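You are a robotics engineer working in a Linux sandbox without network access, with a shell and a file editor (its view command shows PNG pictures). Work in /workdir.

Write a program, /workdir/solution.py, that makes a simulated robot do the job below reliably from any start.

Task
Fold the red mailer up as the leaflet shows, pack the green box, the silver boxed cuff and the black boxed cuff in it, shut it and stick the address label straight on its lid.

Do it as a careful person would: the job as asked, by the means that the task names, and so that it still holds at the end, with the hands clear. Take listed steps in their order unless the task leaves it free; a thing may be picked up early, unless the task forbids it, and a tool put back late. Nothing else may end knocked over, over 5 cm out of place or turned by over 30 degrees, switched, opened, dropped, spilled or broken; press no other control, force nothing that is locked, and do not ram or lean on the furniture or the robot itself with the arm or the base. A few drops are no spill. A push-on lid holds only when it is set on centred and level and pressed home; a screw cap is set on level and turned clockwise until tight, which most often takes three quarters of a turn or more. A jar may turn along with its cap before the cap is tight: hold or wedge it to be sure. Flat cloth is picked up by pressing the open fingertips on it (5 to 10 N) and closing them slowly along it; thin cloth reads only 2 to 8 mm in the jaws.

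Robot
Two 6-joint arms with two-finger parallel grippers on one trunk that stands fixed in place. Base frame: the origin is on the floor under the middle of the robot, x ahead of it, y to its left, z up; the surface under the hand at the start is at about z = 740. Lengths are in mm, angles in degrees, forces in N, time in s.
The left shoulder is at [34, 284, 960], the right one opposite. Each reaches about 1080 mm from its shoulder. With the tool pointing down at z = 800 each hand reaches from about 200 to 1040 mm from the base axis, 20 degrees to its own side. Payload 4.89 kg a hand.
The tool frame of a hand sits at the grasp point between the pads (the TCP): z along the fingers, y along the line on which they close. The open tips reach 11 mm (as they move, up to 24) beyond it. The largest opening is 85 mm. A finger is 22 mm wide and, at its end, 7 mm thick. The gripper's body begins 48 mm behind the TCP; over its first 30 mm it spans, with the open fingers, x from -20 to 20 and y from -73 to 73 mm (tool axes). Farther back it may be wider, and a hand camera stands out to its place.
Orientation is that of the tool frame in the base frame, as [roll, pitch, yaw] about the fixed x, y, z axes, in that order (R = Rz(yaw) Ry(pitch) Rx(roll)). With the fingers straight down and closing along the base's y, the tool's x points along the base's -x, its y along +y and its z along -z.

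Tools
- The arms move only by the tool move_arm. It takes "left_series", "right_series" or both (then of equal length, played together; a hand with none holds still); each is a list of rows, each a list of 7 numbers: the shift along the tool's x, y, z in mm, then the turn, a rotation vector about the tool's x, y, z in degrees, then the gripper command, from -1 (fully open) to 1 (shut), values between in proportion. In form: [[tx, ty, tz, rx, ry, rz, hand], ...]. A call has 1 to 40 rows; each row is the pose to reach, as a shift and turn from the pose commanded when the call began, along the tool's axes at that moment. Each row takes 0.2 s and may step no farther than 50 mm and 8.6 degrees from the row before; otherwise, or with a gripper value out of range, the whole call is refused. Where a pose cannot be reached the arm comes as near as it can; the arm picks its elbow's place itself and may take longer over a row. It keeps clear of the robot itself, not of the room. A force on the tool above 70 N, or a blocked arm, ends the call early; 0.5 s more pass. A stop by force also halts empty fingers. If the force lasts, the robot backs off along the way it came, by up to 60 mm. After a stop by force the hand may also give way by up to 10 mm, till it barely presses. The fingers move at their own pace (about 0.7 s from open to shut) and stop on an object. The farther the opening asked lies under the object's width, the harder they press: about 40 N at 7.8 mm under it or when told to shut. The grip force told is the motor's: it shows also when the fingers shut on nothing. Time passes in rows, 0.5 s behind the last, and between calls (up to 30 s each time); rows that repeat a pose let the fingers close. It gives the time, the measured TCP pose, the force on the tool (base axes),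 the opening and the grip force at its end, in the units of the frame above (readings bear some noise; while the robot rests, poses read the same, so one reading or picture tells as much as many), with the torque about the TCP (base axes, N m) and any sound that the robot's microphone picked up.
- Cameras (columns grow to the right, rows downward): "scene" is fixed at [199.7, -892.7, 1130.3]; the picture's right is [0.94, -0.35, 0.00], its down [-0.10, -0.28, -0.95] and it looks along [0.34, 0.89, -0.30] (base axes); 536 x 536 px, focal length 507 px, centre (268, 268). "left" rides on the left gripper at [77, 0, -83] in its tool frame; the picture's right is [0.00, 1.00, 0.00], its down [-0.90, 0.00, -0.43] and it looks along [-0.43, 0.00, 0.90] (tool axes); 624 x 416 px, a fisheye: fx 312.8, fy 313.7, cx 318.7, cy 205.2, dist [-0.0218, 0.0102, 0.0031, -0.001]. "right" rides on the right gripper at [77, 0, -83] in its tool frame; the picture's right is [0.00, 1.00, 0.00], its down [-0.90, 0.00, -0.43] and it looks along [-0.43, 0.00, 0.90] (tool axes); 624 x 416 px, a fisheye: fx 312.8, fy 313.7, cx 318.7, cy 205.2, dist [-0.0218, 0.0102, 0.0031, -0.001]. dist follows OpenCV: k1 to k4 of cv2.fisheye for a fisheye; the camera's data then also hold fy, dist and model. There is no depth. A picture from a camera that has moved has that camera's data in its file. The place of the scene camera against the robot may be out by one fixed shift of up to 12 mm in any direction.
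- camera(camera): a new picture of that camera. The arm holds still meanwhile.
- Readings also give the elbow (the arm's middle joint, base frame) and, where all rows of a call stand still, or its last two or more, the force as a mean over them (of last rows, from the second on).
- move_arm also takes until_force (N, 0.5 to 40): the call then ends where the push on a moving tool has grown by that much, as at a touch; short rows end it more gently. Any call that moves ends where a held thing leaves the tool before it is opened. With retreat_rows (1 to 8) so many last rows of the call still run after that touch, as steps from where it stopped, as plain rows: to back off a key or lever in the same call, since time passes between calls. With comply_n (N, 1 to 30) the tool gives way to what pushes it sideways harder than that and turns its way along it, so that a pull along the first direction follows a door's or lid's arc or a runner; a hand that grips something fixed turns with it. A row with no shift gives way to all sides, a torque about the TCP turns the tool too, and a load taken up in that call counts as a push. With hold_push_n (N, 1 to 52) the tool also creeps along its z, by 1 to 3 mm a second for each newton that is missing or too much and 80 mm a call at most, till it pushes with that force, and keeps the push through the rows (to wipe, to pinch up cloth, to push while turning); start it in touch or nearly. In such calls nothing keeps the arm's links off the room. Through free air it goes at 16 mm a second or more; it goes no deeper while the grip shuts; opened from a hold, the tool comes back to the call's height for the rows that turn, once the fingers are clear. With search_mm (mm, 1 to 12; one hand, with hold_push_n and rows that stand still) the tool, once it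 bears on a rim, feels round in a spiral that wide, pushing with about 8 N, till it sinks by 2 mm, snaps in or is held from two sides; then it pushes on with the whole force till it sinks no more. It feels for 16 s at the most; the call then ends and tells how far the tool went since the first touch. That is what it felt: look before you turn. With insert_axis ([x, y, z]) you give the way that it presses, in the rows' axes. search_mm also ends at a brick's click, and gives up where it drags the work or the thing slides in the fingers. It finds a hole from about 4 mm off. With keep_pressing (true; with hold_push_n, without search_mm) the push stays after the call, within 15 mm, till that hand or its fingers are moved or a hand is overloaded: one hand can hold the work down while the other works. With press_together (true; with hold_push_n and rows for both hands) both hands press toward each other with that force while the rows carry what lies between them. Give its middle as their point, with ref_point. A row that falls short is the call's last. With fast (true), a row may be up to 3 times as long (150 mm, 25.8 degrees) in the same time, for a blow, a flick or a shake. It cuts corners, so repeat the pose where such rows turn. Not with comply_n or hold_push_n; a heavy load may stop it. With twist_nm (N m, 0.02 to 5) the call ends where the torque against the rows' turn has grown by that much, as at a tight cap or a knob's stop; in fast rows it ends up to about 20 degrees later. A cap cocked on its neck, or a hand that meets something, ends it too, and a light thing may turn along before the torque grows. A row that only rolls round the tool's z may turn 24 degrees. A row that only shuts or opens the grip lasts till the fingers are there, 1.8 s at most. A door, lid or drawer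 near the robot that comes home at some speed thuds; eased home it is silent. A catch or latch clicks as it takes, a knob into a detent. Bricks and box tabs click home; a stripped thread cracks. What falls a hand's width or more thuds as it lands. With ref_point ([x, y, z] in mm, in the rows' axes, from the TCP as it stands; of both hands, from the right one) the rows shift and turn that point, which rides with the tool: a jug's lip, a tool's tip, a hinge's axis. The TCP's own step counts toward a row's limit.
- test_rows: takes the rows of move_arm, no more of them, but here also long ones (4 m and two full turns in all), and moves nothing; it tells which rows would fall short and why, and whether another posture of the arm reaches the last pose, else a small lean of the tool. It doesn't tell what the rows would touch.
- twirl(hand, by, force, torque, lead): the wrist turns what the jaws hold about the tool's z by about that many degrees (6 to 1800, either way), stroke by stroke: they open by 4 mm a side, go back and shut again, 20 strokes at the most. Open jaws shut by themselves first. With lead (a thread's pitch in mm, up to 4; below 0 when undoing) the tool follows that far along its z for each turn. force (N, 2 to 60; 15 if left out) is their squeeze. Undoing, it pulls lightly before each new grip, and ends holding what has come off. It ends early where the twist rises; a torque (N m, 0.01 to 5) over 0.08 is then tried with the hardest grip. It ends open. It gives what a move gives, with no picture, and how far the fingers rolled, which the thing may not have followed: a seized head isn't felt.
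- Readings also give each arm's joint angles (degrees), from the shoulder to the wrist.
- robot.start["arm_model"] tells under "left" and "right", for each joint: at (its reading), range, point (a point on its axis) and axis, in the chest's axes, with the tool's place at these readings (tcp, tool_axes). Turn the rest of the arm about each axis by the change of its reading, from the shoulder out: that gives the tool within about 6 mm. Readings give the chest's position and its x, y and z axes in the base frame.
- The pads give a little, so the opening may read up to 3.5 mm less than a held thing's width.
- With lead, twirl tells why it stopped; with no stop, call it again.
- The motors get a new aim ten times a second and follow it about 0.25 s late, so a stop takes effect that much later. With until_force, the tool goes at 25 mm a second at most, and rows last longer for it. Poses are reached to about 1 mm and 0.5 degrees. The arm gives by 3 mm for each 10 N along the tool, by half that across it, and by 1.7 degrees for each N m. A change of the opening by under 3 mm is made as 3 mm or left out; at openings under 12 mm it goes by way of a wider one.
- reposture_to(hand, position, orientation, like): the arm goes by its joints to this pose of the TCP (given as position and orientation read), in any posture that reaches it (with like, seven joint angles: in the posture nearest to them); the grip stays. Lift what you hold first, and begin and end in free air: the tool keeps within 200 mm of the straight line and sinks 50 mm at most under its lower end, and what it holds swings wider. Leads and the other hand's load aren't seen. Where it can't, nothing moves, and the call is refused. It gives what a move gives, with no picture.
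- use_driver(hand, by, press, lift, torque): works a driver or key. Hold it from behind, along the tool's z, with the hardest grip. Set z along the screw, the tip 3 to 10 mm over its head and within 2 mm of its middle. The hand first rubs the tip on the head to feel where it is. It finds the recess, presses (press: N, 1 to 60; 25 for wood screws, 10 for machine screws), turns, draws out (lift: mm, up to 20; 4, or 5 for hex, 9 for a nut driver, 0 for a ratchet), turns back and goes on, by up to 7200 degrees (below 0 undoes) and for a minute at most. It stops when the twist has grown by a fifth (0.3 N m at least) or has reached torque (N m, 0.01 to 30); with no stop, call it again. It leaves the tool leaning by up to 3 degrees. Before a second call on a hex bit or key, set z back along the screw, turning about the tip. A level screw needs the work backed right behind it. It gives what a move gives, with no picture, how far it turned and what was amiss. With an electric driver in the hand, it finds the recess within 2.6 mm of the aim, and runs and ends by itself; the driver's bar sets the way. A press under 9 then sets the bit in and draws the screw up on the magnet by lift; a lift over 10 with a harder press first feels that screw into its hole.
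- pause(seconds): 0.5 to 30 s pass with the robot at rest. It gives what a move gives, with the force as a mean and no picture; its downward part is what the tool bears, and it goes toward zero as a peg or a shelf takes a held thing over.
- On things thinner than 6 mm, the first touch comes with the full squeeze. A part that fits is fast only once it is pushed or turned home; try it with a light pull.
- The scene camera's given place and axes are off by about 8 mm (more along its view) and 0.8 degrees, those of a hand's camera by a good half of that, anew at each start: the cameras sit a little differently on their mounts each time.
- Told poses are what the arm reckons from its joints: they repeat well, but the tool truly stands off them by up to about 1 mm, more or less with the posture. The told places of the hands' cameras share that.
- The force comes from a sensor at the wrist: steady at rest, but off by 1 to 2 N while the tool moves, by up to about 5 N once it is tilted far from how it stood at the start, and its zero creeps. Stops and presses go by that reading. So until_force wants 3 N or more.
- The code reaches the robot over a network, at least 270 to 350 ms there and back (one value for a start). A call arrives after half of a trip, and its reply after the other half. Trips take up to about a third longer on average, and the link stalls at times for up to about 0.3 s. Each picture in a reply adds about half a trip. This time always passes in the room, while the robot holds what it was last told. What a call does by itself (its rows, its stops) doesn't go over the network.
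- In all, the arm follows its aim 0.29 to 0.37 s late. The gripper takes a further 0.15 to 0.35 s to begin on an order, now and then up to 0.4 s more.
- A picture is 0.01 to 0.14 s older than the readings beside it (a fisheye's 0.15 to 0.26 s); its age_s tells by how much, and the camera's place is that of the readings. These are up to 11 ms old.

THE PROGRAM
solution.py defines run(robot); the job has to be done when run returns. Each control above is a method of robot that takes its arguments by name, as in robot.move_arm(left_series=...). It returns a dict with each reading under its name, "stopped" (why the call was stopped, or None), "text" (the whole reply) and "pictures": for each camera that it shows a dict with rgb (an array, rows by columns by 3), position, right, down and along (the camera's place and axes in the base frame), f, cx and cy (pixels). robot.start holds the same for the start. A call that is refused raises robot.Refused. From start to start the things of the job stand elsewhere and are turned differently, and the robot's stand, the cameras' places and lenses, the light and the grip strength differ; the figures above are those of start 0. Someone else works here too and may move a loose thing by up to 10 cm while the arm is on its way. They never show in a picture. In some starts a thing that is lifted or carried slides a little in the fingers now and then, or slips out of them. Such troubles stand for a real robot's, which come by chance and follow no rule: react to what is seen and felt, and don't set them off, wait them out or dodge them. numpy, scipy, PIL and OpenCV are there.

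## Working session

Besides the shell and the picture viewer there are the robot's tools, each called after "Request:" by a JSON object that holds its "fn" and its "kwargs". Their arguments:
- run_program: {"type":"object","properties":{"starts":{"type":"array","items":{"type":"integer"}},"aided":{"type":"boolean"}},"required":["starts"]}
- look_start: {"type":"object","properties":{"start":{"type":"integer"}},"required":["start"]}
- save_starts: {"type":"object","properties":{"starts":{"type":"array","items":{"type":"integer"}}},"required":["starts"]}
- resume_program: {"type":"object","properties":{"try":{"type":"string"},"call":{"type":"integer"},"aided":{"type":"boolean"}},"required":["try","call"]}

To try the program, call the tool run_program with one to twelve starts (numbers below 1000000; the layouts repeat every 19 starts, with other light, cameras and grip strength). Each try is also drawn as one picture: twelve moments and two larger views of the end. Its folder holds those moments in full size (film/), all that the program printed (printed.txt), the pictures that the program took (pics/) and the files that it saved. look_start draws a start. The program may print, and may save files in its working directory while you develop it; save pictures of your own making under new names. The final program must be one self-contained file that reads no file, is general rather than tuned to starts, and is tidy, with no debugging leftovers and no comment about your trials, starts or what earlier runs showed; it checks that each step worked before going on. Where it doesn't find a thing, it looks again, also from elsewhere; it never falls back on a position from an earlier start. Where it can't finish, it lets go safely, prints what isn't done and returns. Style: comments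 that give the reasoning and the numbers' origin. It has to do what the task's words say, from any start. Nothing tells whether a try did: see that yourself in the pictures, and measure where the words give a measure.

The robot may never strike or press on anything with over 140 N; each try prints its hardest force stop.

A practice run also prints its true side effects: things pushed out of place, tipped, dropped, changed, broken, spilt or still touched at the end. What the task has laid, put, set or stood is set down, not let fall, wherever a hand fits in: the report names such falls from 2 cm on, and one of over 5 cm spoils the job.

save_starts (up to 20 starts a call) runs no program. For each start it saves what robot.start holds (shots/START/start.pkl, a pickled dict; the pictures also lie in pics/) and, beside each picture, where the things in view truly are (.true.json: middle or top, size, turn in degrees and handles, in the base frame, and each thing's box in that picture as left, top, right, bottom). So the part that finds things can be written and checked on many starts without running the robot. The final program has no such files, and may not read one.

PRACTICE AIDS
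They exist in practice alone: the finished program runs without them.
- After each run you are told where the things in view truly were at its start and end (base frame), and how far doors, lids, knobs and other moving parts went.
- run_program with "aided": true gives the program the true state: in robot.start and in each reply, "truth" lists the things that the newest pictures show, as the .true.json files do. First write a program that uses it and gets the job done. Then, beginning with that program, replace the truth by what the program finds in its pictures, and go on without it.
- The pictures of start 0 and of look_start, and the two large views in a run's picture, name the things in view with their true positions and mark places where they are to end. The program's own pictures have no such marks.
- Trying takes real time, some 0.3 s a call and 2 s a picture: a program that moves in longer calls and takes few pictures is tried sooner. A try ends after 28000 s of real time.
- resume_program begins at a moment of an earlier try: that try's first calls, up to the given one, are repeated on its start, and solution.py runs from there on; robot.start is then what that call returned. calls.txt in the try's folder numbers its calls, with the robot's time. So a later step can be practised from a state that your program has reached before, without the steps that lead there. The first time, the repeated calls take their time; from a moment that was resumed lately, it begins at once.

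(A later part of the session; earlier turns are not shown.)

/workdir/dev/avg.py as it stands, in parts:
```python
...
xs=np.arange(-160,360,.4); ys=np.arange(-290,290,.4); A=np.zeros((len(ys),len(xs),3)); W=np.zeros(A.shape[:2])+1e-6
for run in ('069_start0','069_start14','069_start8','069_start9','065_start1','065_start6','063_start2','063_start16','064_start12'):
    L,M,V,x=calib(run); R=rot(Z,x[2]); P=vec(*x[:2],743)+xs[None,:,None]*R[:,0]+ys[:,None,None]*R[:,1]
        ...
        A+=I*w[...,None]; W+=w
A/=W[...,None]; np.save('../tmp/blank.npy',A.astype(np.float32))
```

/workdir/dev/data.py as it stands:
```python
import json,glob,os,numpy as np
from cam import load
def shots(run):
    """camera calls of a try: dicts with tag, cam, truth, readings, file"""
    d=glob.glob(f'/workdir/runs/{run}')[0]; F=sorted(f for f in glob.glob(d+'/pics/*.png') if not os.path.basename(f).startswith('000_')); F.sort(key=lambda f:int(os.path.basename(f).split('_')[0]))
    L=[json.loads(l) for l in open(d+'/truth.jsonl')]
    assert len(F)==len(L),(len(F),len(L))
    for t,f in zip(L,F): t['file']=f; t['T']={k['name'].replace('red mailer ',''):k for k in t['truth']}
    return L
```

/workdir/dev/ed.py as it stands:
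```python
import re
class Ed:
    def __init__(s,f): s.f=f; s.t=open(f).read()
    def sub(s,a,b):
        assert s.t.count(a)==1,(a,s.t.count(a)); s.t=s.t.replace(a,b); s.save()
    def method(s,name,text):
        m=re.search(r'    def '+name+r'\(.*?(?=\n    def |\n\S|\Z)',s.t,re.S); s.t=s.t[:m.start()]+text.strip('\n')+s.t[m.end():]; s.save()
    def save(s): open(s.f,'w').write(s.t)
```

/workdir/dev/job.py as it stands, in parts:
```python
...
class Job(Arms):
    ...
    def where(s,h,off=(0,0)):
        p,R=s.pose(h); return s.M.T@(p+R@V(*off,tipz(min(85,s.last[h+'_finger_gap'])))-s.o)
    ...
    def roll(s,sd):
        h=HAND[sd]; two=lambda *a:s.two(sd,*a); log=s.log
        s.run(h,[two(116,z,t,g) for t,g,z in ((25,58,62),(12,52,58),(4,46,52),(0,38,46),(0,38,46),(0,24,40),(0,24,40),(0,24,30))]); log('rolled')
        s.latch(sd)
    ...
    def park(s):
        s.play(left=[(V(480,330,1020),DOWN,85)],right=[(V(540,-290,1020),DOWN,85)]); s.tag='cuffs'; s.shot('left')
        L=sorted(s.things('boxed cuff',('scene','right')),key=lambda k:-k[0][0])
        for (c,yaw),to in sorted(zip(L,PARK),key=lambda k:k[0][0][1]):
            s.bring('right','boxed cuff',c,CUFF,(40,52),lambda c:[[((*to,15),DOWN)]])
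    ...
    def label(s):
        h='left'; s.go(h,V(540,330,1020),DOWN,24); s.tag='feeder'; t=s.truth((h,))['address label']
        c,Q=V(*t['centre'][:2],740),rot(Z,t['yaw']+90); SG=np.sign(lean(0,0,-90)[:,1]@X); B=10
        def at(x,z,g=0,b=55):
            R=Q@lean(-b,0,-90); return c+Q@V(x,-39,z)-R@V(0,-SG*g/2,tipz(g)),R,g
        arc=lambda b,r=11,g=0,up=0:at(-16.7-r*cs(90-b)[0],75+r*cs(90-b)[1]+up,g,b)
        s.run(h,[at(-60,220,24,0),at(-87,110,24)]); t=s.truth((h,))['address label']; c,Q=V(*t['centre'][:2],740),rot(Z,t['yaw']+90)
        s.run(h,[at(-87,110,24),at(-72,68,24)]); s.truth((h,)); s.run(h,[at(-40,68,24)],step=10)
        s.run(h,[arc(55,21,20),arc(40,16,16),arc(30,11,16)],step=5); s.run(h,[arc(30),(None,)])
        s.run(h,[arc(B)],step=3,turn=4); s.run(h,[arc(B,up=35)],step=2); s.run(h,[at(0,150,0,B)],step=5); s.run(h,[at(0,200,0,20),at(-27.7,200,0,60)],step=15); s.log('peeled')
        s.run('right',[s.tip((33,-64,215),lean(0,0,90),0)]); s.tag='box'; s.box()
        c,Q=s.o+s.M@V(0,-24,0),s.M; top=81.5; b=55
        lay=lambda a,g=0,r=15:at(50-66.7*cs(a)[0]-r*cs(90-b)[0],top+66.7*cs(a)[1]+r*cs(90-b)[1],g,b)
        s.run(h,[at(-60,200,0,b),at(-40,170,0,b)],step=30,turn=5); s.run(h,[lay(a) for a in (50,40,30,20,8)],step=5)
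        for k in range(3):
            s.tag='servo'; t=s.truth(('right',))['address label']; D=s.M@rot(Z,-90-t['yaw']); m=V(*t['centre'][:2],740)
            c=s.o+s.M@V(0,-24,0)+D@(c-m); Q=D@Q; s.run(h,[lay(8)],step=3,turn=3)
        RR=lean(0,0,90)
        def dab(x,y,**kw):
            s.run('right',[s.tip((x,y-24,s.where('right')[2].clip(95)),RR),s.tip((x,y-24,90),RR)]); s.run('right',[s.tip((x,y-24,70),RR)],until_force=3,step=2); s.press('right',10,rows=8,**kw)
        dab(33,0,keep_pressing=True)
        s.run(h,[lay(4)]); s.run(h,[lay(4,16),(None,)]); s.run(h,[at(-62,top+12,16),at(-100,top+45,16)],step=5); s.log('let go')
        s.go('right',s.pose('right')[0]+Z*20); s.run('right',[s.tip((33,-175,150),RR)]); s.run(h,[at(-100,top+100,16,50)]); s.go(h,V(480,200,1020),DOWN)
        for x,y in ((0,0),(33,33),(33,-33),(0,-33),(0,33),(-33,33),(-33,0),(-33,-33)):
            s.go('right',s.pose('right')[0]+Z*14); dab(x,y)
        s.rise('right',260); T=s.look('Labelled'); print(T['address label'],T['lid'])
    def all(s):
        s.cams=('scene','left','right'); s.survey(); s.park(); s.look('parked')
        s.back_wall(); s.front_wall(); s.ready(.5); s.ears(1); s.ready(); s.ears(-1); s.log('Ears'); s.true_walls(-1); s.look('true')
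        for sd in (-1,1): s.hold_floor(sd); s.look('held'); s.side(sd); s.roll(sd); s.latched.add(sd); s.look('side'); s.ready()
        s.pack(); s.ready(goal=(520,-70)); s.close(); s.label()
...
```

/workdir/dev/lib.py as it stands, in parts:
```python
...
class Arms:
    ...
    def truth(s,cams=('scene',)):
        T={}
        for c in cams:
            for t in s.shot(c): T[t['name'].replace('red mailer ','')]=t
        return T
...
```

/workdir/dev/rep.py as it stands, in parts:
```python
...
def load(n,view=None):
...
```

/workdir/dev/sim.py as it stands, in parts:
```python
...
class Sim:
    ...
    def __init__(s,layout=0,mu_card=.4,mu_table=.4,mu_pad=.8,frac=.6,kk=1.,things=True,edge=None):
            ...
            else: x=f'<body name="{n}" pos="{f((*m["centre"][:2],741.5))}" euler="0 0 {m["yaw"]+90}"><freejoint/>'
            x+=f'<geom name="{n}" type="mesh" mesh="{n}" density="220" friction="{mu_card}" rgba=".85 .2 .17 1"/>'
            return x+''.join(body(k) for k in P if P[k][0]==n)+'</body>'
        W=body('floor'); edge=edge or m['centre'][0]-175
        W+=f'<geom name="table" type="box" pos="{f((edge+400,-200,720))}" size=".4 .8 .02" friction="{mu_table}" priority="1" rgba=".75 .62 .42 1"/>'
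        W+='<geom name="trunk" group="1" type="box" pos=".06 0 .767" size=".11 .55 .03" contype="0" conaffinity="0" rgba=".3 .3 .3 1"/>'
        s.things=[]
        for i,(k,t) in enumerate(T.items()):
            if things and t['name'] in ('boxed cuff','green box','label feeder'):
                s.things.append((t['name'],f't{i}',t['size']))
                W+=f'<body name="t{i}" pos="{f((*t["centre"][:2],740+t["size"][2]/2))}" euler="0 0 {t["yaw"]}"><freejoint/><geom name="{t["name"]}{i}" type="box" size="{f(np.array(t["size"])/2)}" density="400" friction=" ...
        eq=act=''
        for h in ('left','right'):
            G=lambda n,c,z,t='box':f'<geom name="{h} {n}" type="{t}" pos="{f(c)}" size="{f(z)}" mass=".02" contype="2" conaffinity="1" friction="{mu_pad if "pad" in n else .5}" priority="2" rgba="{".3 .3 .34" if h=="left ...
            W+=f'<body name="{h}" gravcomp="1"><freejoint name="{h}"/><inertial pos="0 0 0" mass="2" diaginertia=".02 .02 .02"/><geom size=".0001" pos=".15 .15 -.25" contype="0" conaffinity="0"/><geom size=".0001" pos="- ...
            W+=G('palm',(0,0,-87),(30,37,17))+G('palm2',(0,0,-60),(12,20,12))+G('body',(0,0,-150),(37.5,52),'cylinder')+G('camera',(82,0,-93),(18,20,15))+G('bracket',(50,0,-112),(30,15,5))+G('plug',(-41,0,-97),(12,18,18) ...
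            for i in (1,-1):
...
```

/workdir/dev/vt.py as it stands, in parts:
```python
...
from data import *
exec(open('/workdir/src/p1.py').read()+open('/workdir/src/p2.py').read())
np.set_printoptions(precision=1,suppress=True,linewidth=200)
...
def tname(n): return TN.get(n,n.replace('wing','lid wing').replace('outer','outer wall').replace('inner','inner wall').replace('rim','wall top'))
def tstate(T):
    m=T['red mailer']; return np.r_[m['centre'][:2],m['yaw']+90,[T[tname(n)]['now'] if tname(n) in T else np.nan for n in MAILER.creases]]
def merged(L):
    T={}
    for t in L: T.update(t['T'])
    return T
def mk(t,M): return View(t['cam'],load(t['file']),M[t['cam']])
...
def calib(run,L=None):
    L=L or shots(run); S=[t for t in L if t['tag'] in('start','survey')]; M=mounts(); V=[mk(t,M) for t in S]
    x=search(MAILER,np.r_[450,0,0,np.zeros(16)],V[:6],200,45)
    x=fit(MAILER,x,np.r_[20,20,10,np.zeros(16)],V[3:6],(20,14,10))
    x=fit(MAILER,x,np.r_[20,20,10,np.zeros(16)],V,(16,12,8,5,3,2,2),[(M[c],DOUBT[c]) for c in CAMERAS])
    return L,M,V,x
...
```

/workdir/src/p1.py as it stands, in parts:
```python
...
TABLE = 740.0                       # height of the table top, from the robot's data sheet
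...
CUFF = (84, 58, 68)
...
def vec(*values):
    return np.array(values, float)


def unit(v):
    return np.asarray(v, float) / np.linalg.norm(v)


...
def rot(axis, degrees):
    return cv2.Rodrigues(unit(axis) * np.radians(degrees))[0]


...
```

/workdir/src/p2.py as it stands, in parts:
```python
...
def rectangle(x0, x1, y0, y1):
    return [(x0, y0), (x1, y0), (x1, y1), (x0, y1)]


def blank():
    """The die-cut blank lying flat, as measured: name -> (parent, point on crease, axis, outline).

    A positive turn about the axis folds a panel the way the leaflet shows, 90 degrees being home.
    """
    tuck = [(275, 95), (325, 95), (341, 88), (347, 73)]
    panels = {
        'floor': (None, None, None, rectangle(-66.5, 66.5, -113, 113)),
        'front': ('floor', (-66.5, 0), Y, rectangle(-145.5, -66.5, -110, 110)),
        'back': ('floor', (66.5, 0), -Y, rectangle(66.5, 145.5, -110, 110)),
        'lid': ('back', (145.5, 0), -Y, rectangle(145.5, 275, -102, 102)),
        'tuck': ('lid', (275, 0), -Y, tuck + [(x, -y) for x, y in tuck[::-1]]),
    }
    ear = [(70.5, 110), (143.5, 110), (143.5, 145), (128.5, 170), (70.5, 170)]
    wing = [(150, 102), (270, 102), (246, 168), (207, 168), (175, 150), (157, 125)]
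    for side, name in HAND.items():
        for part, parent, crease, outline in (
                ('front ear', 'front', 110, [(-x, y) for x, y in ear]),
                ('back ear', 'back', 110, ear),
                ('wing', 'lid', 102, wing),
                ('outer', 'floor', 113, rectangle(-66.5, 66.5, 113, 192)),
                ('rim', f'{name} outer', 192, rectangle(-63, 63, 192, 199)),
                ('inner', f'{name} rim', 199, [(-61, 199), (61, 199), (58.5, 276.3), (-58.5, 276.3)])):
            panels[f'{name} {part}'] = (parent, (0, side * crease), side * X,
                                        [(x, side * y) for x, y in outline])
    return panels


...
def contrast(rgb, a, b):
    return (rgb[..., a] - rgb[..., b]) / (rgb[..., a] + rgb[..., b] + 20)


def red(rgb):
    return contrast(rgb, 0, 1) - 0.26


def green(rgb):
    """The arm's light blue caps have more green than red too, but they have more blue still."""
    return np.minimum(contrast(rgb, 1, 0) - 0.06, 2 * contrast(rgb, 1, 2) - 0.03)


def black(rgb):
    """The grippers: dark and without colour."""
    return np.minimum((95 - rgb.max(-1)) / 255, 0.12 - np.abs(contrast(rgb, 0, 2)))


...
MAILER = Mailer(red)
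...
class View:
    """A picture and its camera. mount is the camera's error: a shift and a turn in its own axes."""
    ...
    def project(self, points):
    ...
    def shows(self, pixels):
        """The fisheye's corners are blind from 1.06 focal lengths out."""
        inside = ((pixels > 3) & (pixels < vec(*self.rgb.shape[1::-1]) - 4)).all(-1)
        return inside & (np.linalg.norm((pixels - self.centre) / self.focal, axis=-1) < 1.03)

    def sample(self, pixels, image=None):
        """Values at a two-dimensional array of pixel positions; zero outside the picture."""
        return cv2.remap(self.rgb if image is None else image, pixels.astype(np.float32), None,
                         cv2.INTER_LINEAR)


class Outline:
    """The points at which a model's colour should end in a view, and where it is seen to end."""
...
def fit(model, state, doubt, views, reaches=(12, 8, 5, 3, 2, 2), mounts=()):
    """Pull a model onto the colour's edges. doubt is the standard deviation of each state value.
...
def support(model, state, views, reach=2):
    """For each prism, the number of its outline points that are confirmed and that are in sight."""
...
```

```bash
cd /workdir/dev; cat > edges.py <<'E'
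from vt import *
from scipy.ndimage import map_coordinates as mc
A=np.load('../tmp/blank.npy'); A=(A+A[::-1])/2; r=red(A)
def edge(p,d):
    t=np.arange(-6,6,.1); P=(np.array(p)+t[:,None]*unit(d)+(160,290))/.4; v=mc(r,P[:,::-1].T,order=1); lv=(v[:10].mean()+v[-10:].mean())/2
    return np.array(p)+unit(d)*t[np.argmax(v<lv)]
for n,l in dict(front=[((-145,y),(-1,0)) for y in (30,100)],fear=[((-143,120),(-1,0)),((-143,140),(-1,0)),((-139,152),(-5,3)),((-131,165),(-5,3)),((-120,171),(0,1)),((-80,171),(0,1))],
  bear=[((143,130),(1,0)),((143,140),(1,0)),((139,152),(5,3)),((131,165),(5,3)),((120,171),(0,1)),((80,171),(0,1))],
  outer=[((-67,182),(-1,0)),((67,182),(1,0))],inner=[((s*62,y),(s,0)) for y in (197,210,240,270) for s in (-1,1)]+[((0,276),(0,1))],
  wing=[((x,y),d) for x,y,d in ((154,120,(-3,1)),(157,128,(-2,1)),(165,138,(-3,2)),(175,150,(-1,1)),(187,159,(-2,3)),(200,168,(-1,2)),(215,170,(0,1)),(240,170,(0,1)),(249,160,(3,1)),(258,135,(3,1)),(267,110,(3,1)))],
  tuck=[((285,96),(0,1)),((320,96),(0,1)),((331,95),(1,3)),((341,89),(1,1)),((346,80),(3,1)),((347,60),(1,0)),((347,20),(1,0))]).items(): print(n,*[edge(*k) for k in l])
E
python edges.py; python - <<'E'
from vt import *
acc={}
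for run in glob.glob('../runs/06[2-9]*'):
  for l in list(open(run+'/truth.jsonl'))[:16]:
    t=json.loads(l)
    if t['tag']!='survey': continue
    T={k['name'].replace('red mailer ',''):k for k in t['truth']}
    if 'lid' not in T or 'red mailer' not in T: continue
    m=T['red mailer']; R=rot(Z,m['yaw']+90); K=T
    for n,t in T.items():
        if 'pivot' in t: acc.setdefault(n,[]).append(np.r_[(np.array(t['centre'])-m['centre'])@R,(np.array(t['pivot'])-m['centre'])@R,t['size']])
for n,v in acc.items():
    if 'right' not in n: print(n,len(v),np.mean(v,0))
T=merged(shots('069_start0')[:9])
print(T['lid'],T['red mailer'],T['address label'],T['label feeder'],T['boxed cuff'],sep='\n')
E
```

```text
front [-144.8   30. ] [-144.8  100. ]
fear [-142.1  120. ] [-140.9  140. ] [-138.2  151.5] [-130.9  164.9] [-120.   172.7] [-80.  172.3]
bear [142.7 130. ] [142.1 140. ] [138.8 151.9] [131.7 165.4] [120.  171.6] [ 80.  171.6]
outer [-66.4 182. ] [ 68.8 182. ]
inner [-62. 197.] [ 64.7 197. ] [-61.7 210. ] [ 64.2 210. ] [-60.5 240. ] [ 63.7 240. ] [-58.9 270. ] [ 62.9 270. ] [  0.  275.7]
wing [153.1 120.3] [156.9 128. ] [164.3 138.4] [175.2 149.8] [186.7 159.4] [199.7 168.5] [215.  170.9] [240.  170.7] [248.2 159.7] [257.1 134.7] [266.1 109.7]
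tuck [285.   96.6] [320.   96.5] [331.1  95.2] [341.5  89.5] [346.5  80.2] [347.6  60. ] [347.2  20. ]Traceback (most recent call last):
  File "<stdin>", line 15, in <module>
KeyError: 'lid'
```

```bash
cd /workdir/dev; python - <<'E'
from vt import *
L=shots('069_start0'); T=merged(L[:15]); print(list(T)); T=merged(L[:60])
for n in ('lid','red mailer','address label','label feeder','boxed cuff','left inner wall'): print(T[n])
E
```

```text
['red mailer', 'green box', 'inside', 'boxed cuff', 'address label', 'right inner wall', 'label feeder', 'right wall top', 'left back ear', 'right outer wall', 'left lid wing', 'left wall top', 'left inner wall', 'right front ear', 'left outer wall', 'right back ear', 'back wall', 'right lid wing']
{'name': 'red mailer lid', 'centre': [647.0, -174.0, 871.0], 'moves': 'turns', 'axis': [-0.02, -1.0, 0.0], 'pivot': [607.0, -173.0, 820.0], 'now': -29.9, 'shut_open': [90.0, 0.0]}
{'name': 'red mailer', 'centre': [500.0, -170.0, 742.0], 'size': [226.0, 133.0, 3.0], 'yaw': -90.0, 'tilt': 0, 'foot_top_z': [740.0, 743.0]}
{'name': 'address label', 'centre': [614.0, 282.0, 815.0], 'size': [100.0, 100.0, 0.0], 'yaw': -61.0, 'tilt': 0, 'foot_top_z': [814.0, 816.0]}
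{'name': 'label feeder', 'centre': [643.0, 298.0, 777.0], 'size': [120.0, 118.0, 75.0], 'yaw': -61.0, 'tilt': 0, 'foot_top_z': [740.0, 815.0]}
{'name': 'boxed cuff', 'centre': [690.0, -630.0, 774.0], 'size': [84.0, 58.0, 68.0], 'yaw': 0.0, 'tilt': 0, 'foot_top_z': [740.0, 807.0]}
{'name': 'red mailer left inner wall', 'centre': [535.0, 67.0, 742.0], 'handles': [[536.0, 98.0, 742.0]], 'moves': 'turns', 'axis': [1.0, -0.02, 0.0], 'pivot': [535.0, 28.0, 742.0], 'now': 0.0, 'shut_open': [90.0, 0.0]}
```

```bash
cd /workdir/dev; python - <<'E'
from ed import Ed
e=Ed('../src/p2.py')
e.sub("[(275, 95), (325, 95), (341, 88), (347, 73)]","[(275, 96.5), (325, 96.5), (336, 93), (343, 85.5), (346, 75)]")
e.sub("rectangle(-145.5, -66.5, -110, 110)","rectangle(-146, -66.5, -110, 110)")
e.sub("[(70.5, 110), (143.5, 110), (143.5, 145), (128.5, 170), (70.5, 170)]","[(70.5, 110), (143, 110), (141.3, 146.5), (127.5, 172), (70.5, 172)]")
e.sub("[(150, 102), (270, 102), (246, 168), (207, 168), (175, 150), (157, 125)]","[(148, 102), (267.7, 102), (243, 170.8), (202, 170.8), (175, 151), (158, 132), (151, 119)]")
e.sub("rectangle(-66.5, 66.5, 113, 192)","rectangle(-67.5, 67.5, 113, 192)")
e.sub("[(-61, 199), (61, 199), (58.5, 276.3), (-58.5, 276.3)]","[(-63, 199), (63, 199), (60.7, 276), (-60.7, 276)]")
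E
cat > res.py <<'E'
from vt import *
acc={}
for run in ('069_start0','069_start14','069_start8','069_start9','065_start1','065_start6','063_start2','063_start16','064_start12'):
    t0=time.time(); L,M,V,x=calib(run); f,n=support(MAILER,x,V)
    O=[Outline(MAILER,x,v,3) for v in V]; res=np.concatenate([o.miss for o in O])
    print(run,x[:3]-tstate(merged(L[:3]))[:3],*M.values(),round(f.sum()/n.sum(),2),np.nanmean(res).round(2),np.nanstd(res).round(2))
    for o in O:
        if o.view.name=='scene': continue
        for k,p,m in zip(o.part,o.points,o.miss):
            if np.isnan(m) or p[2]<0: continue
            P=MAILER.prisms[k]; e=np.argmax(P.normals[2:]@p-P.offsets[2:]); acc.setdefault((list(MAILER.panels)[k].replace('left ','').replace('right ',''),e),[]).append(m)
print(*[f'{k[0]}{k[1]}:{np.median(v):.1f}({len(v)})' for k,v in sorted(acc.items()) if len(v)>40])
E
python res.py
```

```text
069_start0 [-0.2 -0.4  0.5] [ -2.  -11.8  -9.   -0.8  -0.1   0.1] [0.8 3.5 3.6 0.2 0.3 0.4] [  2.5  -0.1 -10.7   0.4  -0.1   0.3] 0.85 0.11 0.58
069_start14 [-2.   0.  -0.2] [ -0.   -5.7 -10.2  -0.4  -0.2   0.5] [-0.5  2.7  1.2 -0.   0.1 -0.3] [ 2.4  0.7 -3.6 -0.5  0.4 -0.7] 0.89 0.12 0.53
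069_start8 [0.5 0.4 0. ] [ -9.4 -10.   22.5  -1.2   0.6  -0.2] [-6.4  2.9  4.  -0.4 -0.3 -0.1] [ 1.3 -2.4 -1.7 -0.3 -0.3 -0.1] 0.89 0.21 0.64
069_start9 [-0.2  1.1 -0.3] [-6.4 -3.2  6.8  0.   0.   0.6] [-1.8  4.3 -0.1  0.1  0.6  0.2] [ 2.1 -3.2 -9.2 -0.   0.5  0. ] 0.87 0.22 0.63
065_start1 [ 1.1 -0.9  0.1] [ -7.3 -11.5 -13.5  -0.1   0.6   0.3] [-2.3 -5.5 -5.7 -0.1  0.3  0. ] [ 4.2  1.  -6.4 -0.3  0.1  0.2] 0.91 0.07 0.49
065_start6 [1.2 0.3 0.3] [  5.9 -17.7   9.3  -0.4  -0.2   0.4] [ 4.5 -0.6 -0.8 -0.2 -0.5 -0.3] [-2.9 -0.5  2.2  0.2  0.6 -0.1] 0.87 0.11 0.54
063_start2 [-0.8 -0.1  0.2] [ 7.1 -6.2  6.7 -0.6  0.3  1.2] [ 3.9 -1.7  0.7 -0.  -0.2 -0.2] [ 0.5  0.3  6.2 -0.   0.3 -0.5] 0.88 0.11 0.56
063_start16 [-0.1  0.1  0.5] [-6.6 -3.  12.5 -0.6 -0.4  0.3] [-1.3  1.  -0.3 -0.6 -0.4 -0.3] [-1.4 -5.1  6.8 -0.2  0.2 -0.3] 0.89 0.21 0.67
064_start12 [0.1 0.3 0.4] [ 1.6 -5.4 12.5 -0.2 -0.6 -0.1] [ 1.2 -1.   2.1 -0.4  0.2  0.3] [-1.9  1.3 -0.9 -0.2  0.1  0.2] 0.88 0.23 0.65
back1:-0.5(70) back ear1:-0.4(964) back ear2:-0.3(637) back ear3:0.0(1416) back ear4:-0.2(343) front3:-0.4(704) front ear1:-0.0(219) front ear2:-0.0(155) front ear3:0.1(587) front ear4:0.2(140) inner1:0.1(1581) inner2:-0.1(1819) inner3:0.3(1049) lid1:-0.2(142) outer1:-0.1(821) outer2:1.0(242) outer3:0.2(459) rim1:0.4(154) rim3:0.6(98) tuck0:0.5(639) tuck1:0.6(81) tuck2:0.7(78) tuck3:0.5(76) tuck4:0.3(1553) tuck5:0.6(71) tuck6:0.8(74) tuck7:0.8(76) tuck8:0.7(601) wing1:0.1(1732) wing2:0.4(953) wing3:0.7(805) wing4:0.6(644) wing5:0.3(320) wing6:0.2(255)
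```

```bash
cd /workdir/dev; python - <<'E'
from ed import Ed
e=Ed('../src/p2.py')
e.sub("[(275, 96.5), (325, 96.5), (336, 93), (343, 85.5), (346, 75)]","[(275, 97), (325, 97), (336.3, 93.6), (343.6, 86), (346.4, 75)]")
e.sub("[(148, 102), (267.7, 102), (243, 170.8), (202, 170.8), (175, 151), (158, 132), (151, 119)]","[(148, 102), (267.7, 102), (243, 171), (201.5, 171), (174.5, 151.4), (157.6, 132), (151, 119)]")
E
cat >> vt.py <<'E'
def groups(L):
    last=np.zeros(19); i=0
    while i<len(L):
        j=i
        while j<len(L) and L[j]['time_s']==L[i]['time_s'] and L[j]['tag']==L[i]['tag']: j+=1
        T=merged(L[i:j]); known=np.zeros(19,bool)
        if 'red mailer' in T: x=tstate(T); known=np.isfinite(x); last=np.where(known,x,last)
        elif T:
            for k,n in enumerate(MAILER.creases):
                if tname(n) in T: last=last.copy(); last[3+k]=T[tname(n)]['now']; known[3+k]=True
        yield L[i]['tag'],list({t['cam']:t for t in L[i:j]}.values()),last,known,T
        i=j
AB=['x','y','yaw']+[''.join(w[0] for w in n.split()) for n in MAILER.creases]
E
cat > trk.py <<'E'
from vt import *
rng=np.random.default_rng(0)
for run in sys.argv[1:]:
    L,M,V,x=calib(run)
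    for tag,G,xt,known,T in groups(L):
        if len(G)<3 or tag=='survey': continue
        V=[mk(t,M) for t in G]; t0=time.time(); d=np.r_[8,8,3,np.where(abs(xt[3:])>6,8,2)]
        x=fit(MAILER,xt+d*rng.uniform(-1,1,19),d,V); f,n=support(MAILER,x,V); e=x-xt
        print(f"{tag:10}",e[:3] if known[0] else '?',f'{f.sum():.0f}/{n.sum():.0f}',*[f'{AB[k]}{xt[k]:.0f}{e[k]:+.0f}({f[k-2]:.0f}/{n[k-2]:.0f})' for k in range(3,19) if abs(e[k])>3 and known[k]])
E
python trk.py 069_start0
```

```text
start      [-0.2 -0.4  0.5] 977/1143
cuffs      [-0.4 -0.4  0.5] 1016/1143
parked     [-0.6 -0.2  0.5] 643/665
pinched    [ 0.2 -0.5 -0.3] 732/902
squared    [0.9 0.1 0.1] 709/878 rw79+22(9/67)
back wall  [-0.  -0.3 -0.2] 1046/1214 lbe-40+7(1/25)
pushed     [-0.  -0.5  0.1] 1072/1273 rbe-38-23(35/55)
Front wall [-0.7  0.  -0.4] 560/687
ready      [-0.3 -0.5 -0.4] 988/1126
drag       [-0.5 -0.9 -0.4] 659/955 f93+15(102/177) lfe-41-10(37/84)
ready      [-0.1 -0.1 -0.1] 1048/1141
ready      [-1.4 -0.1 -0.1] 859/941 lfe88+3(18/20)
Ears       [-0.3 -1.5 -0.2] 476/629 rfe88+4(6/10)
front      [-0.1 -1.7  0.5] 492/652 rfe88+4(7/8)
true       [-0.2 -0.8  0.4] 617/721 l-17+4(8/9) lfe88+7(12/25) lbe87+3(6/38)
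held       [-0.5 -1.5  0.2] 455/546 rfe88+3(8/10)
side       [ 0.5 -1.   0.6] 331/464 rbe90-5(0/0) ri85+6(0/0)
ready      [0.4 0.3 0.4] 731/797 rr95-8(21/23) ri85+3(2/2)
held       [0.2 0.9 0.4] 433/531 b88-5(0/1) l-17+6(3/6) lfe88+4(15/19) rbe90+4(3/8) rr94-5(1/2) ri86+5(0/0)
side       [-0.9  0.3  0.4] 292/366 b89-4(0/3) l-18+5(3/6) lfe90+8(0/0) lbe90-6(3/3) lr93-4(18/19) li86+4(0/2) rbe90+4(5/5)
ready      [ 0.3 -0.7  0.3] 448/531 f91-8(125/142) lbe90+5(0/1) lr93+3(42/43) li86+3(20/20) rbe90+5(0/0) rr94-7(22/22)
carried    [ 1.1 -1.   0.8] 266/344 lfe90-4(0/0) lbe90+5(0/1) lr93+6(16/21) ro90+8(12/14)
green in   [ 0.1 -0.3  0.2] 325/362
carried    [ 0.2 -0.8  0.3] 295/397 lbe90+5(0/1) lr93-4(22/23) li86-6(0/0) rfe90+3(0/0) rbe90+6(0/0)
cuff in    [ 0.3 -1.3  0.4] 558/618 lbe90+5(1/1) lr93-7(22/25) rr94-6(44/44) ri86-8(7/7)
carried    [ 0.2 -0.5  0.2] 297/387
cuff in    [-0.4 -1.2  0.4] 470/611 f91+17(117/175) li86-5(0/1) rbe90+6(1/6) ri86+5(0/0)
Packed     [ 0.2 -1.1  0.5] 592/672 li86+3(4/4) rr94+7(23/24) ri86+4(2/22)
ready      [-0.  -0.6  0.5] 551/606 lbe90+6(0/2) li86+4(0/0) rbe90-4(1/1) rr94+6(22/23)
drag       [-0.5 -0.7  0.2] 519/597 lr93-5(15/42) li86-5(13/13) rbe90-6(7/10) rr94+4(13/18) ri86-8(3/3)
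ready      [-0.  -0.6  0.2] 542/617 li87-7(2/4) rbe90+4(0/0) rr93-7(22/23) ri86-7(4/4)
held       [ 0.2 -1.1 -0. ] 425/517 lr93-8(33/43) li87+4(0/0) rr93-7(22/22)
free       [-0.1 -1.1 -0. ] 605/641 lw90-5(63/84) lr93+4(30/38)
held       [-0.1 -0.2  0.2] 417/483 lfe90-4(0/0) lr93-5(27/34) li87+4(0/0) rr93+5(1/1)
tuck rest  [0.1 0.4 0.2] 398/520 lr92-8(20/38) ri85-6(0/0)
tucked     [-0.1  0.6 -0.3] 435/483 lfe90+7(0/1) li87-5(2/2) rr95+4(1/1)
shut       [-0.2  0.5 -0.4] 427/466 t89-3(52/52) lfe90-4(0/1) lw90+6(0/0) lr92-4(30/42) li87+4(0/0) rr95-8(17/22) ri85+3(0/0)
Closed     ? 451/481 lfe90+6(0/1) lw90+5(0/0) lr92+6(31/43) li87+3(0/0) rw90+5(0/0) rr95-6(1/2)
Labelled   [-0.4  0.1 -0.5] 461/520 li87+8(1/21) rr95+4(22/23) ri85-4(0/0)
```

```bash
cd /workdir/dev; python - <<'E'
from vt import *
rows=[]
for run in ('069_start0','065_start6','069_start8'):
    L,M,V,x=calib(run); row=[]
    for t in [t for t in L if t['tag'] in('cuffs','pick','Packed','parked') and t['cam']=='right' ]:
        for k in t['truth']:
            if k['name']=='boxed cuff' and len(row)<7 and (t['tag']!='parked'):
                v=mk(t,M); R=rot(Z,k['yaw']); u=np.arange(-55,55,.6); w=np.arange(-42,42,.6)
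                P=vec(*k['centre'][:2],k['centre'][2]+33.3)+u[None,:,None]*R[:,0]+w[:,None,None]*R[:,1]; row.append(v.sample(v.project(P)))
    rows.append(np.hstack(row))
cv2.imwrite('../tmp/a.png',np.vstack(rows)[...,::-1])
E
```

```text
[ WARN:0@8.708] global loadsave.cpp:1063 imwrite_ Unsupported depth image for selected encoder is fallbacked to CV_8U.
```

View /workdir/tmp/a.png

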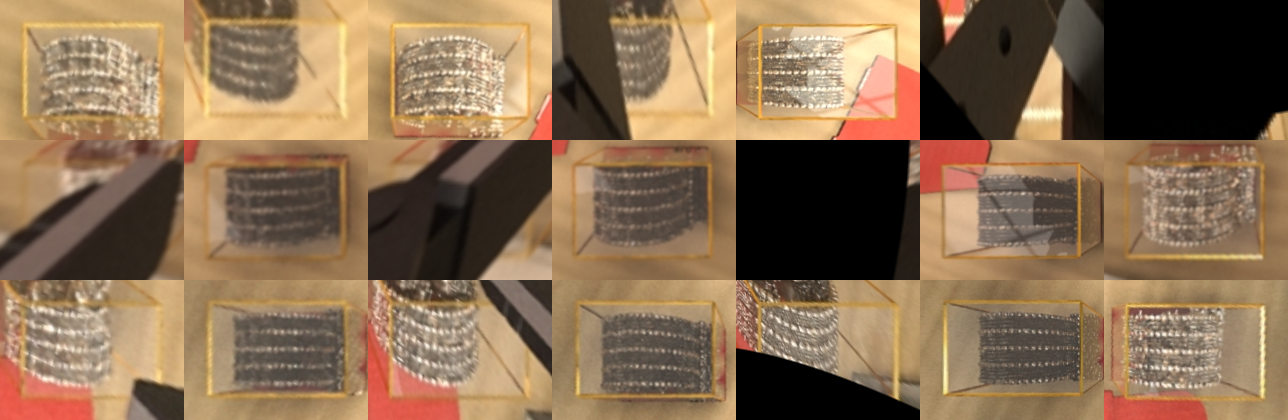

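```bash
cd /workdir/src; cat > p2b.py <<'E'
def find_frames(views, centre, span, level=0.0):
    """Look within span of centre for the gold frame round the top of a cuff's glass case.

    Gives (score, x, y, yaw) for the best few places. The case stands at that level over the table.
    """
    def scores(at, half, cell, yaw):
        steps = np.arange(-int(half / cell), int(half / cell) + 1) * cell
        plane = vec(*at, TABLE + level + CUFF[2] - 0.7) + np.stack(np.meshgrid(steps, steps, 0), -1)[:, :, 0] @ rot(Z, yaw).T
        long, short, aside = (int(round(v / cell)) for v in (41, 28, 3.5))
        edges, sight = np.zeros((2, 4, len(steps), len(steps)), np.float32)
        for view, image in zip(views, gold):
            pixels = view.project(plane)
            yellow, clear = np.moveaxis(view.sample(pixels, image), -1, 0)
            for k, (axis, size, off) in enumerate(((0, (2 * long - 3, 1), short), (1, (1, 2 * short - 3), long))):
                # A frame bar is yellower than both its sides along its whole length.
                ridge = yellow - np.maximum(np.roll(yellow, aside, axis), np.roll(yellow, -aside, axis))
                ridge, share = cv2.blur(np.clip(ridge * 12, -0.5, 1) * clear, size), cv2.blur(clear, size)
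                for j, sign in enumerate((1, -1)):
                    edges[2 * k + j] += np.roll(ridge, sign * off, axis)
                    sight[2 * k + j] += np.roll(share, sign * off, axis)
        # All four bars must be there; a single line, like a table's edge, scores little.
        bars = np.sort(edges / (sight + 0.3), 0)
        score = bars[:3].mean(0)
        rim = long + aside
        return score[rim:-rim, rim:-rim], plane[rim:-rim, rim:-rim, :2]

    gold = []
    for view in views:
        bright = cv2.blur(view.rgb[..., 0], (15, 15)) + 20
        clear = cv2.erode((black(view.rgb) < 0).astype(np.uint8), np.ones((1, 1), np.uint8))
        gold.append(np.dstack([(view.rgb[..., 1] - view.rgb[..., 2]) / bright, clear]).astype(np.float32))
    peaks = []
    for yaw in range(0, 180, 4):
        score, places = scores(centre, span + 46, 1.5, yaw)
        top = (score == cv2.dilate(score, np.ones((15, 15), np.uint8))) & (score > 0.05)
        peaks += [(s, *p, yaw) for s, p in zip(score[top], places[top])]
    found = []
    for _, x, y, yaw in sorted(peaks, reverse=True):
        if len(found) < 4 and all(np.hypot(x - f[1], y - f[2]) > 45 for f in found):
            fine = [(score.max(), *places.reshape(-1, 2)[score.argmax()], a)
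                    for a in range(yaw - 3, yaw + 4) for score, places in [scores((x, y), 50, 0.75, a)]]
            found.append(max(fine))
    return sorted(found, reverse=True)


E
cd ../dev; sed -i "s#open('/workdir/src/p2.py').read())#open('/workdir/src/p2.py').read()+open('/workdir/src/p2b.py').read())#" vt.py; cat > cuf.py <<'E'
from vt import *
def rep(F,C):
    o=[]
    for s,x,y,a in F:
        k=min(C,key=lambda k:np.hypot(k['centre'][0]-x,k['centre'][1]-y)); d=np.hypot(k['centre'][0]-x,k['centre'][1]-y)
        o.append(f"{s:.2f}:"+(f"{d:.1f}/{(a-k['yaw']+90)%180-90:.0f}" if d<15 else 'X'))
    return ' '.join(o)
for run in sys.argv[1:]:
    L,M,V,x=calib(run); C=[k for t in L[:15] for k in t['truth'] if k['name']=='boxed cuff']
    t0=time.time(); print(run,'wide',rep(find_frames([v for v in V if v.name=='right'],(560,-270),300),C),round(time.time()-t0,1),end=' | ')
    for t in L:
        C=[k for k in t['truth'] if k['name']=='boxed cuff']
        if t['tag'] in('pick','Packed') and t['cam']=='right' and C:
            p=vec(*t['right_position'][:2]); k=min(C,key=lambda k:np.linalg.norm(p-k['centre'][:2]))
            print(rep(find_frames([mk(t,M)],k['centre'][:2],110,3*(t['tag']=='Packed'))[:3],C),end=' | ')
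    print()
E
python cuf.py 069_start0 065_start6 069_start8 069_start9 069_start14 065_start1 063_start2 063_start16 064_start12
```

```text
069_start0 wide 0.49:1.3/0 0.45:0.9/0 5.8 | 0.73:0.7/0 0.10:X | 0.67:0.8/0 0.08:X | 0.75:0.0/0 | 0.73:0.7/0 | 0.75:1.1/0 0.17:X 0.15:X | 0.77:0.8/0 0.13:X 0.08:X | 0.74:0.8/0 0.08:X | 0.77:0.8/0 | 0.60:0.8/0 0.51:1.1/0 0.11:X | 
065_start6 wide 0.56:1.6/0 0.32:0.2/0 5.1 | 0.63:0.8/0 0.09:X | 0.59:1.1/0 0.10:X | 0.75:0.8/1 | 0.56:0.8/1 | 0.61:1.1/0 0.08:X 0.07:X | 0.76:0.8/0 0.13:X | 0.73:1.7/-1 0.11:X | 0.76:1.1/0 | 0.73:1.1/0 | 0.66:0.8/0 | 0.59:1.0/-1 0.19:X 0.09:X | 
069_start8 wide 0.49:1.3/0 0.29:0.8/0 5.1 | 0.77:1.1/0 | 0.76:1.7/0 0.08:X | 0.72:1.1/1 | 0.54:1.1/-1 0.05:X | 
069_start9 wide 0.42:1.3/-1 0.32:1.6/0 5.1 | 0.66:2.2/0 0.07:X | 0.76:2.4/0 | 0.70:2.2/0 | 0.74:1.7/0 0.08:X 0.06:X | 
069_start14 wide 0.57:2.2/0 0.40:1.2/0 5.1 | 0.75:1.5/0 0.16:X 0.12:X | 0.75:1.7/0 0.10:X | 0.74:1.7/0 | 0.73:2.4/0 0.09:X | 
065_start1 wide 0.67:0.5/1 0.52:1.2/0 5.0 | 0.75:1.1/1 0.09:X | 0.76:0.0/1 | 0.76:0.8/0 | 0.74:0.7/0 0.07:X | 0.74:1.1/1 0.14:X | 0.76:0.0/0 0.10:X | 0.70:1.1/1 | 0.76:0.8/1 | 0.72:0.0/0 0.58:1.3/1 0.08:X | 
063_start2 wide 0.80:1.6/0 0.52:0.3/0 0.08:X 4.5 | 0.56:3.7/0 | 
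063_start16 wide 0.58:2.4/1 0.24:1.3/-1 4.6 | 0.65:1.7/0 0.08:X 0.08:X | 
064_start12 wide 0.69:1.8/-1 0.67:1.3/0 0.09:X 5.5 | 0.76:1.5/0 0.08:X 0.07:X | 0.73:1.5/0 | 0.76:0.0/-1 | 0.76:0.8/-1 | 0.61:0.8/-1 0.11:X | 0.76:1.1/0 0.11:X | 0.77:2.1/0 0.14:X | 0.56:1.7/-1 0.07:X | 0.73:1.7/0 0.09:X | 0.54:1.7/-2 0.53:0.8/0 0.09:X | 
```

```bash
cd /workdir/dev; python - <<'E'
from vt import *
for s in range(19):
    T={}
    for f in glob.glob(f'../shots/{s}/pics/*.true.json'):
        for t in json.load(open(f))['things']: T[t['name']]=t
    o=[]
    for n in ('scene','left'):
        v=View(n,load(f'../shots/{s}/pics/000_{n}.png'),np.zeros(6)); 
        for name,half,z in (('address label',35,815),('green box',12,762)):
            if name not in T: continue
            t=T[name]; g=np.linspace(-half,half,15); P=vec(*t['centre'][:2],z)+np.stack(np.meshgrid(g,g,0),-1)[:,:,0]@rot(Z,t['yaw']).T; px=v.project(P)
            if not v.shows(px).all(): continue
            I=v.sample(px).reshape(-1,3); c=np.percentile(I,75 if half>20 else 50,0); o.append(f'{n[0]}{name[0]} {c.astype(int)} {contrast(c,0,2) if half>20 else green(c):.2f}')
    print(s,*o)
E
```

```text
0 sa [240 249 249] -0.02 sg [ 80 114  88] 0.10 la [221 218 216] 0.01
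1 sa [255 255 253] 0.00 sg [ 49 111  82] 0.24 la [239 254 254] -0.03
2 sa [227 217 209] 0.04 sg [ 58 103  77] 0.19 la [244 235 223] 0.04 lg [ 99 132 101] 0.07
3 sa [255 254 254] 0.00 sg [117 154 131] 0.07 la [255 254 254] 0.00
4 sa [213 209 210] 0.01 sg [159 133 101] -0.14 la [254 254 254] 0.00
5 sa [246 244 230] 0.03 sg [ 98 120  85] 0.03 la [246 238 220] 0.05
6 sa [246 242 228] 0.04 sg [ 88 101  83] 0.00 la [254 254 253] 0.00
7 sa [232 222 210] 0.05 sg [43 53 33] 0.02 la [254 254 253] 0.00 lg [ 68 118  89] 0.18
8 sa [243 244 239] 0.01 sg [ 55 110  83] 0.22 la [255 254 241] 0.03
9 sa [250 238 228] 0.04 sg [37 85 62] 0.23 la [238 234 234] 0.01
10 sa [225 227 217] 0.02 sg [58 92 70] 0.14 la [222 227 224] -0.00
11 sa [245 254 254] -0.02 sg [ 46 109  85] 0.19 la [236 241 243] -0.02
12 sa [230 224 216] 0.03 sg [157 171 165] -0.02 la [254 254 243] 0.02
13 sa [255 250 241] 0.03 sg [154 160 139] -0.04 la [255 254 252] 0.01
14 sa [255 255 252] 0.01 sg [141 163 141] 0.01 la [254 254 254] 0.00
15 sa [196 195 188] 0.02 sg [127 121 108] -0.08 la [254 255 254] -0.00
16 sa [240 240 239] 0.00 sg [37 58 41] 0.12 la [248 248 245] 0.01 lg [194 200 162] -0.05
17 sa [253 251 251] 0.00 sg [ 45 111  84] 0.21 la [254 254 254] 0.00
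18 sa [250 245 235] 0.03 sg [175 141  98] -0.16 la [222 215 211] 0.03
```

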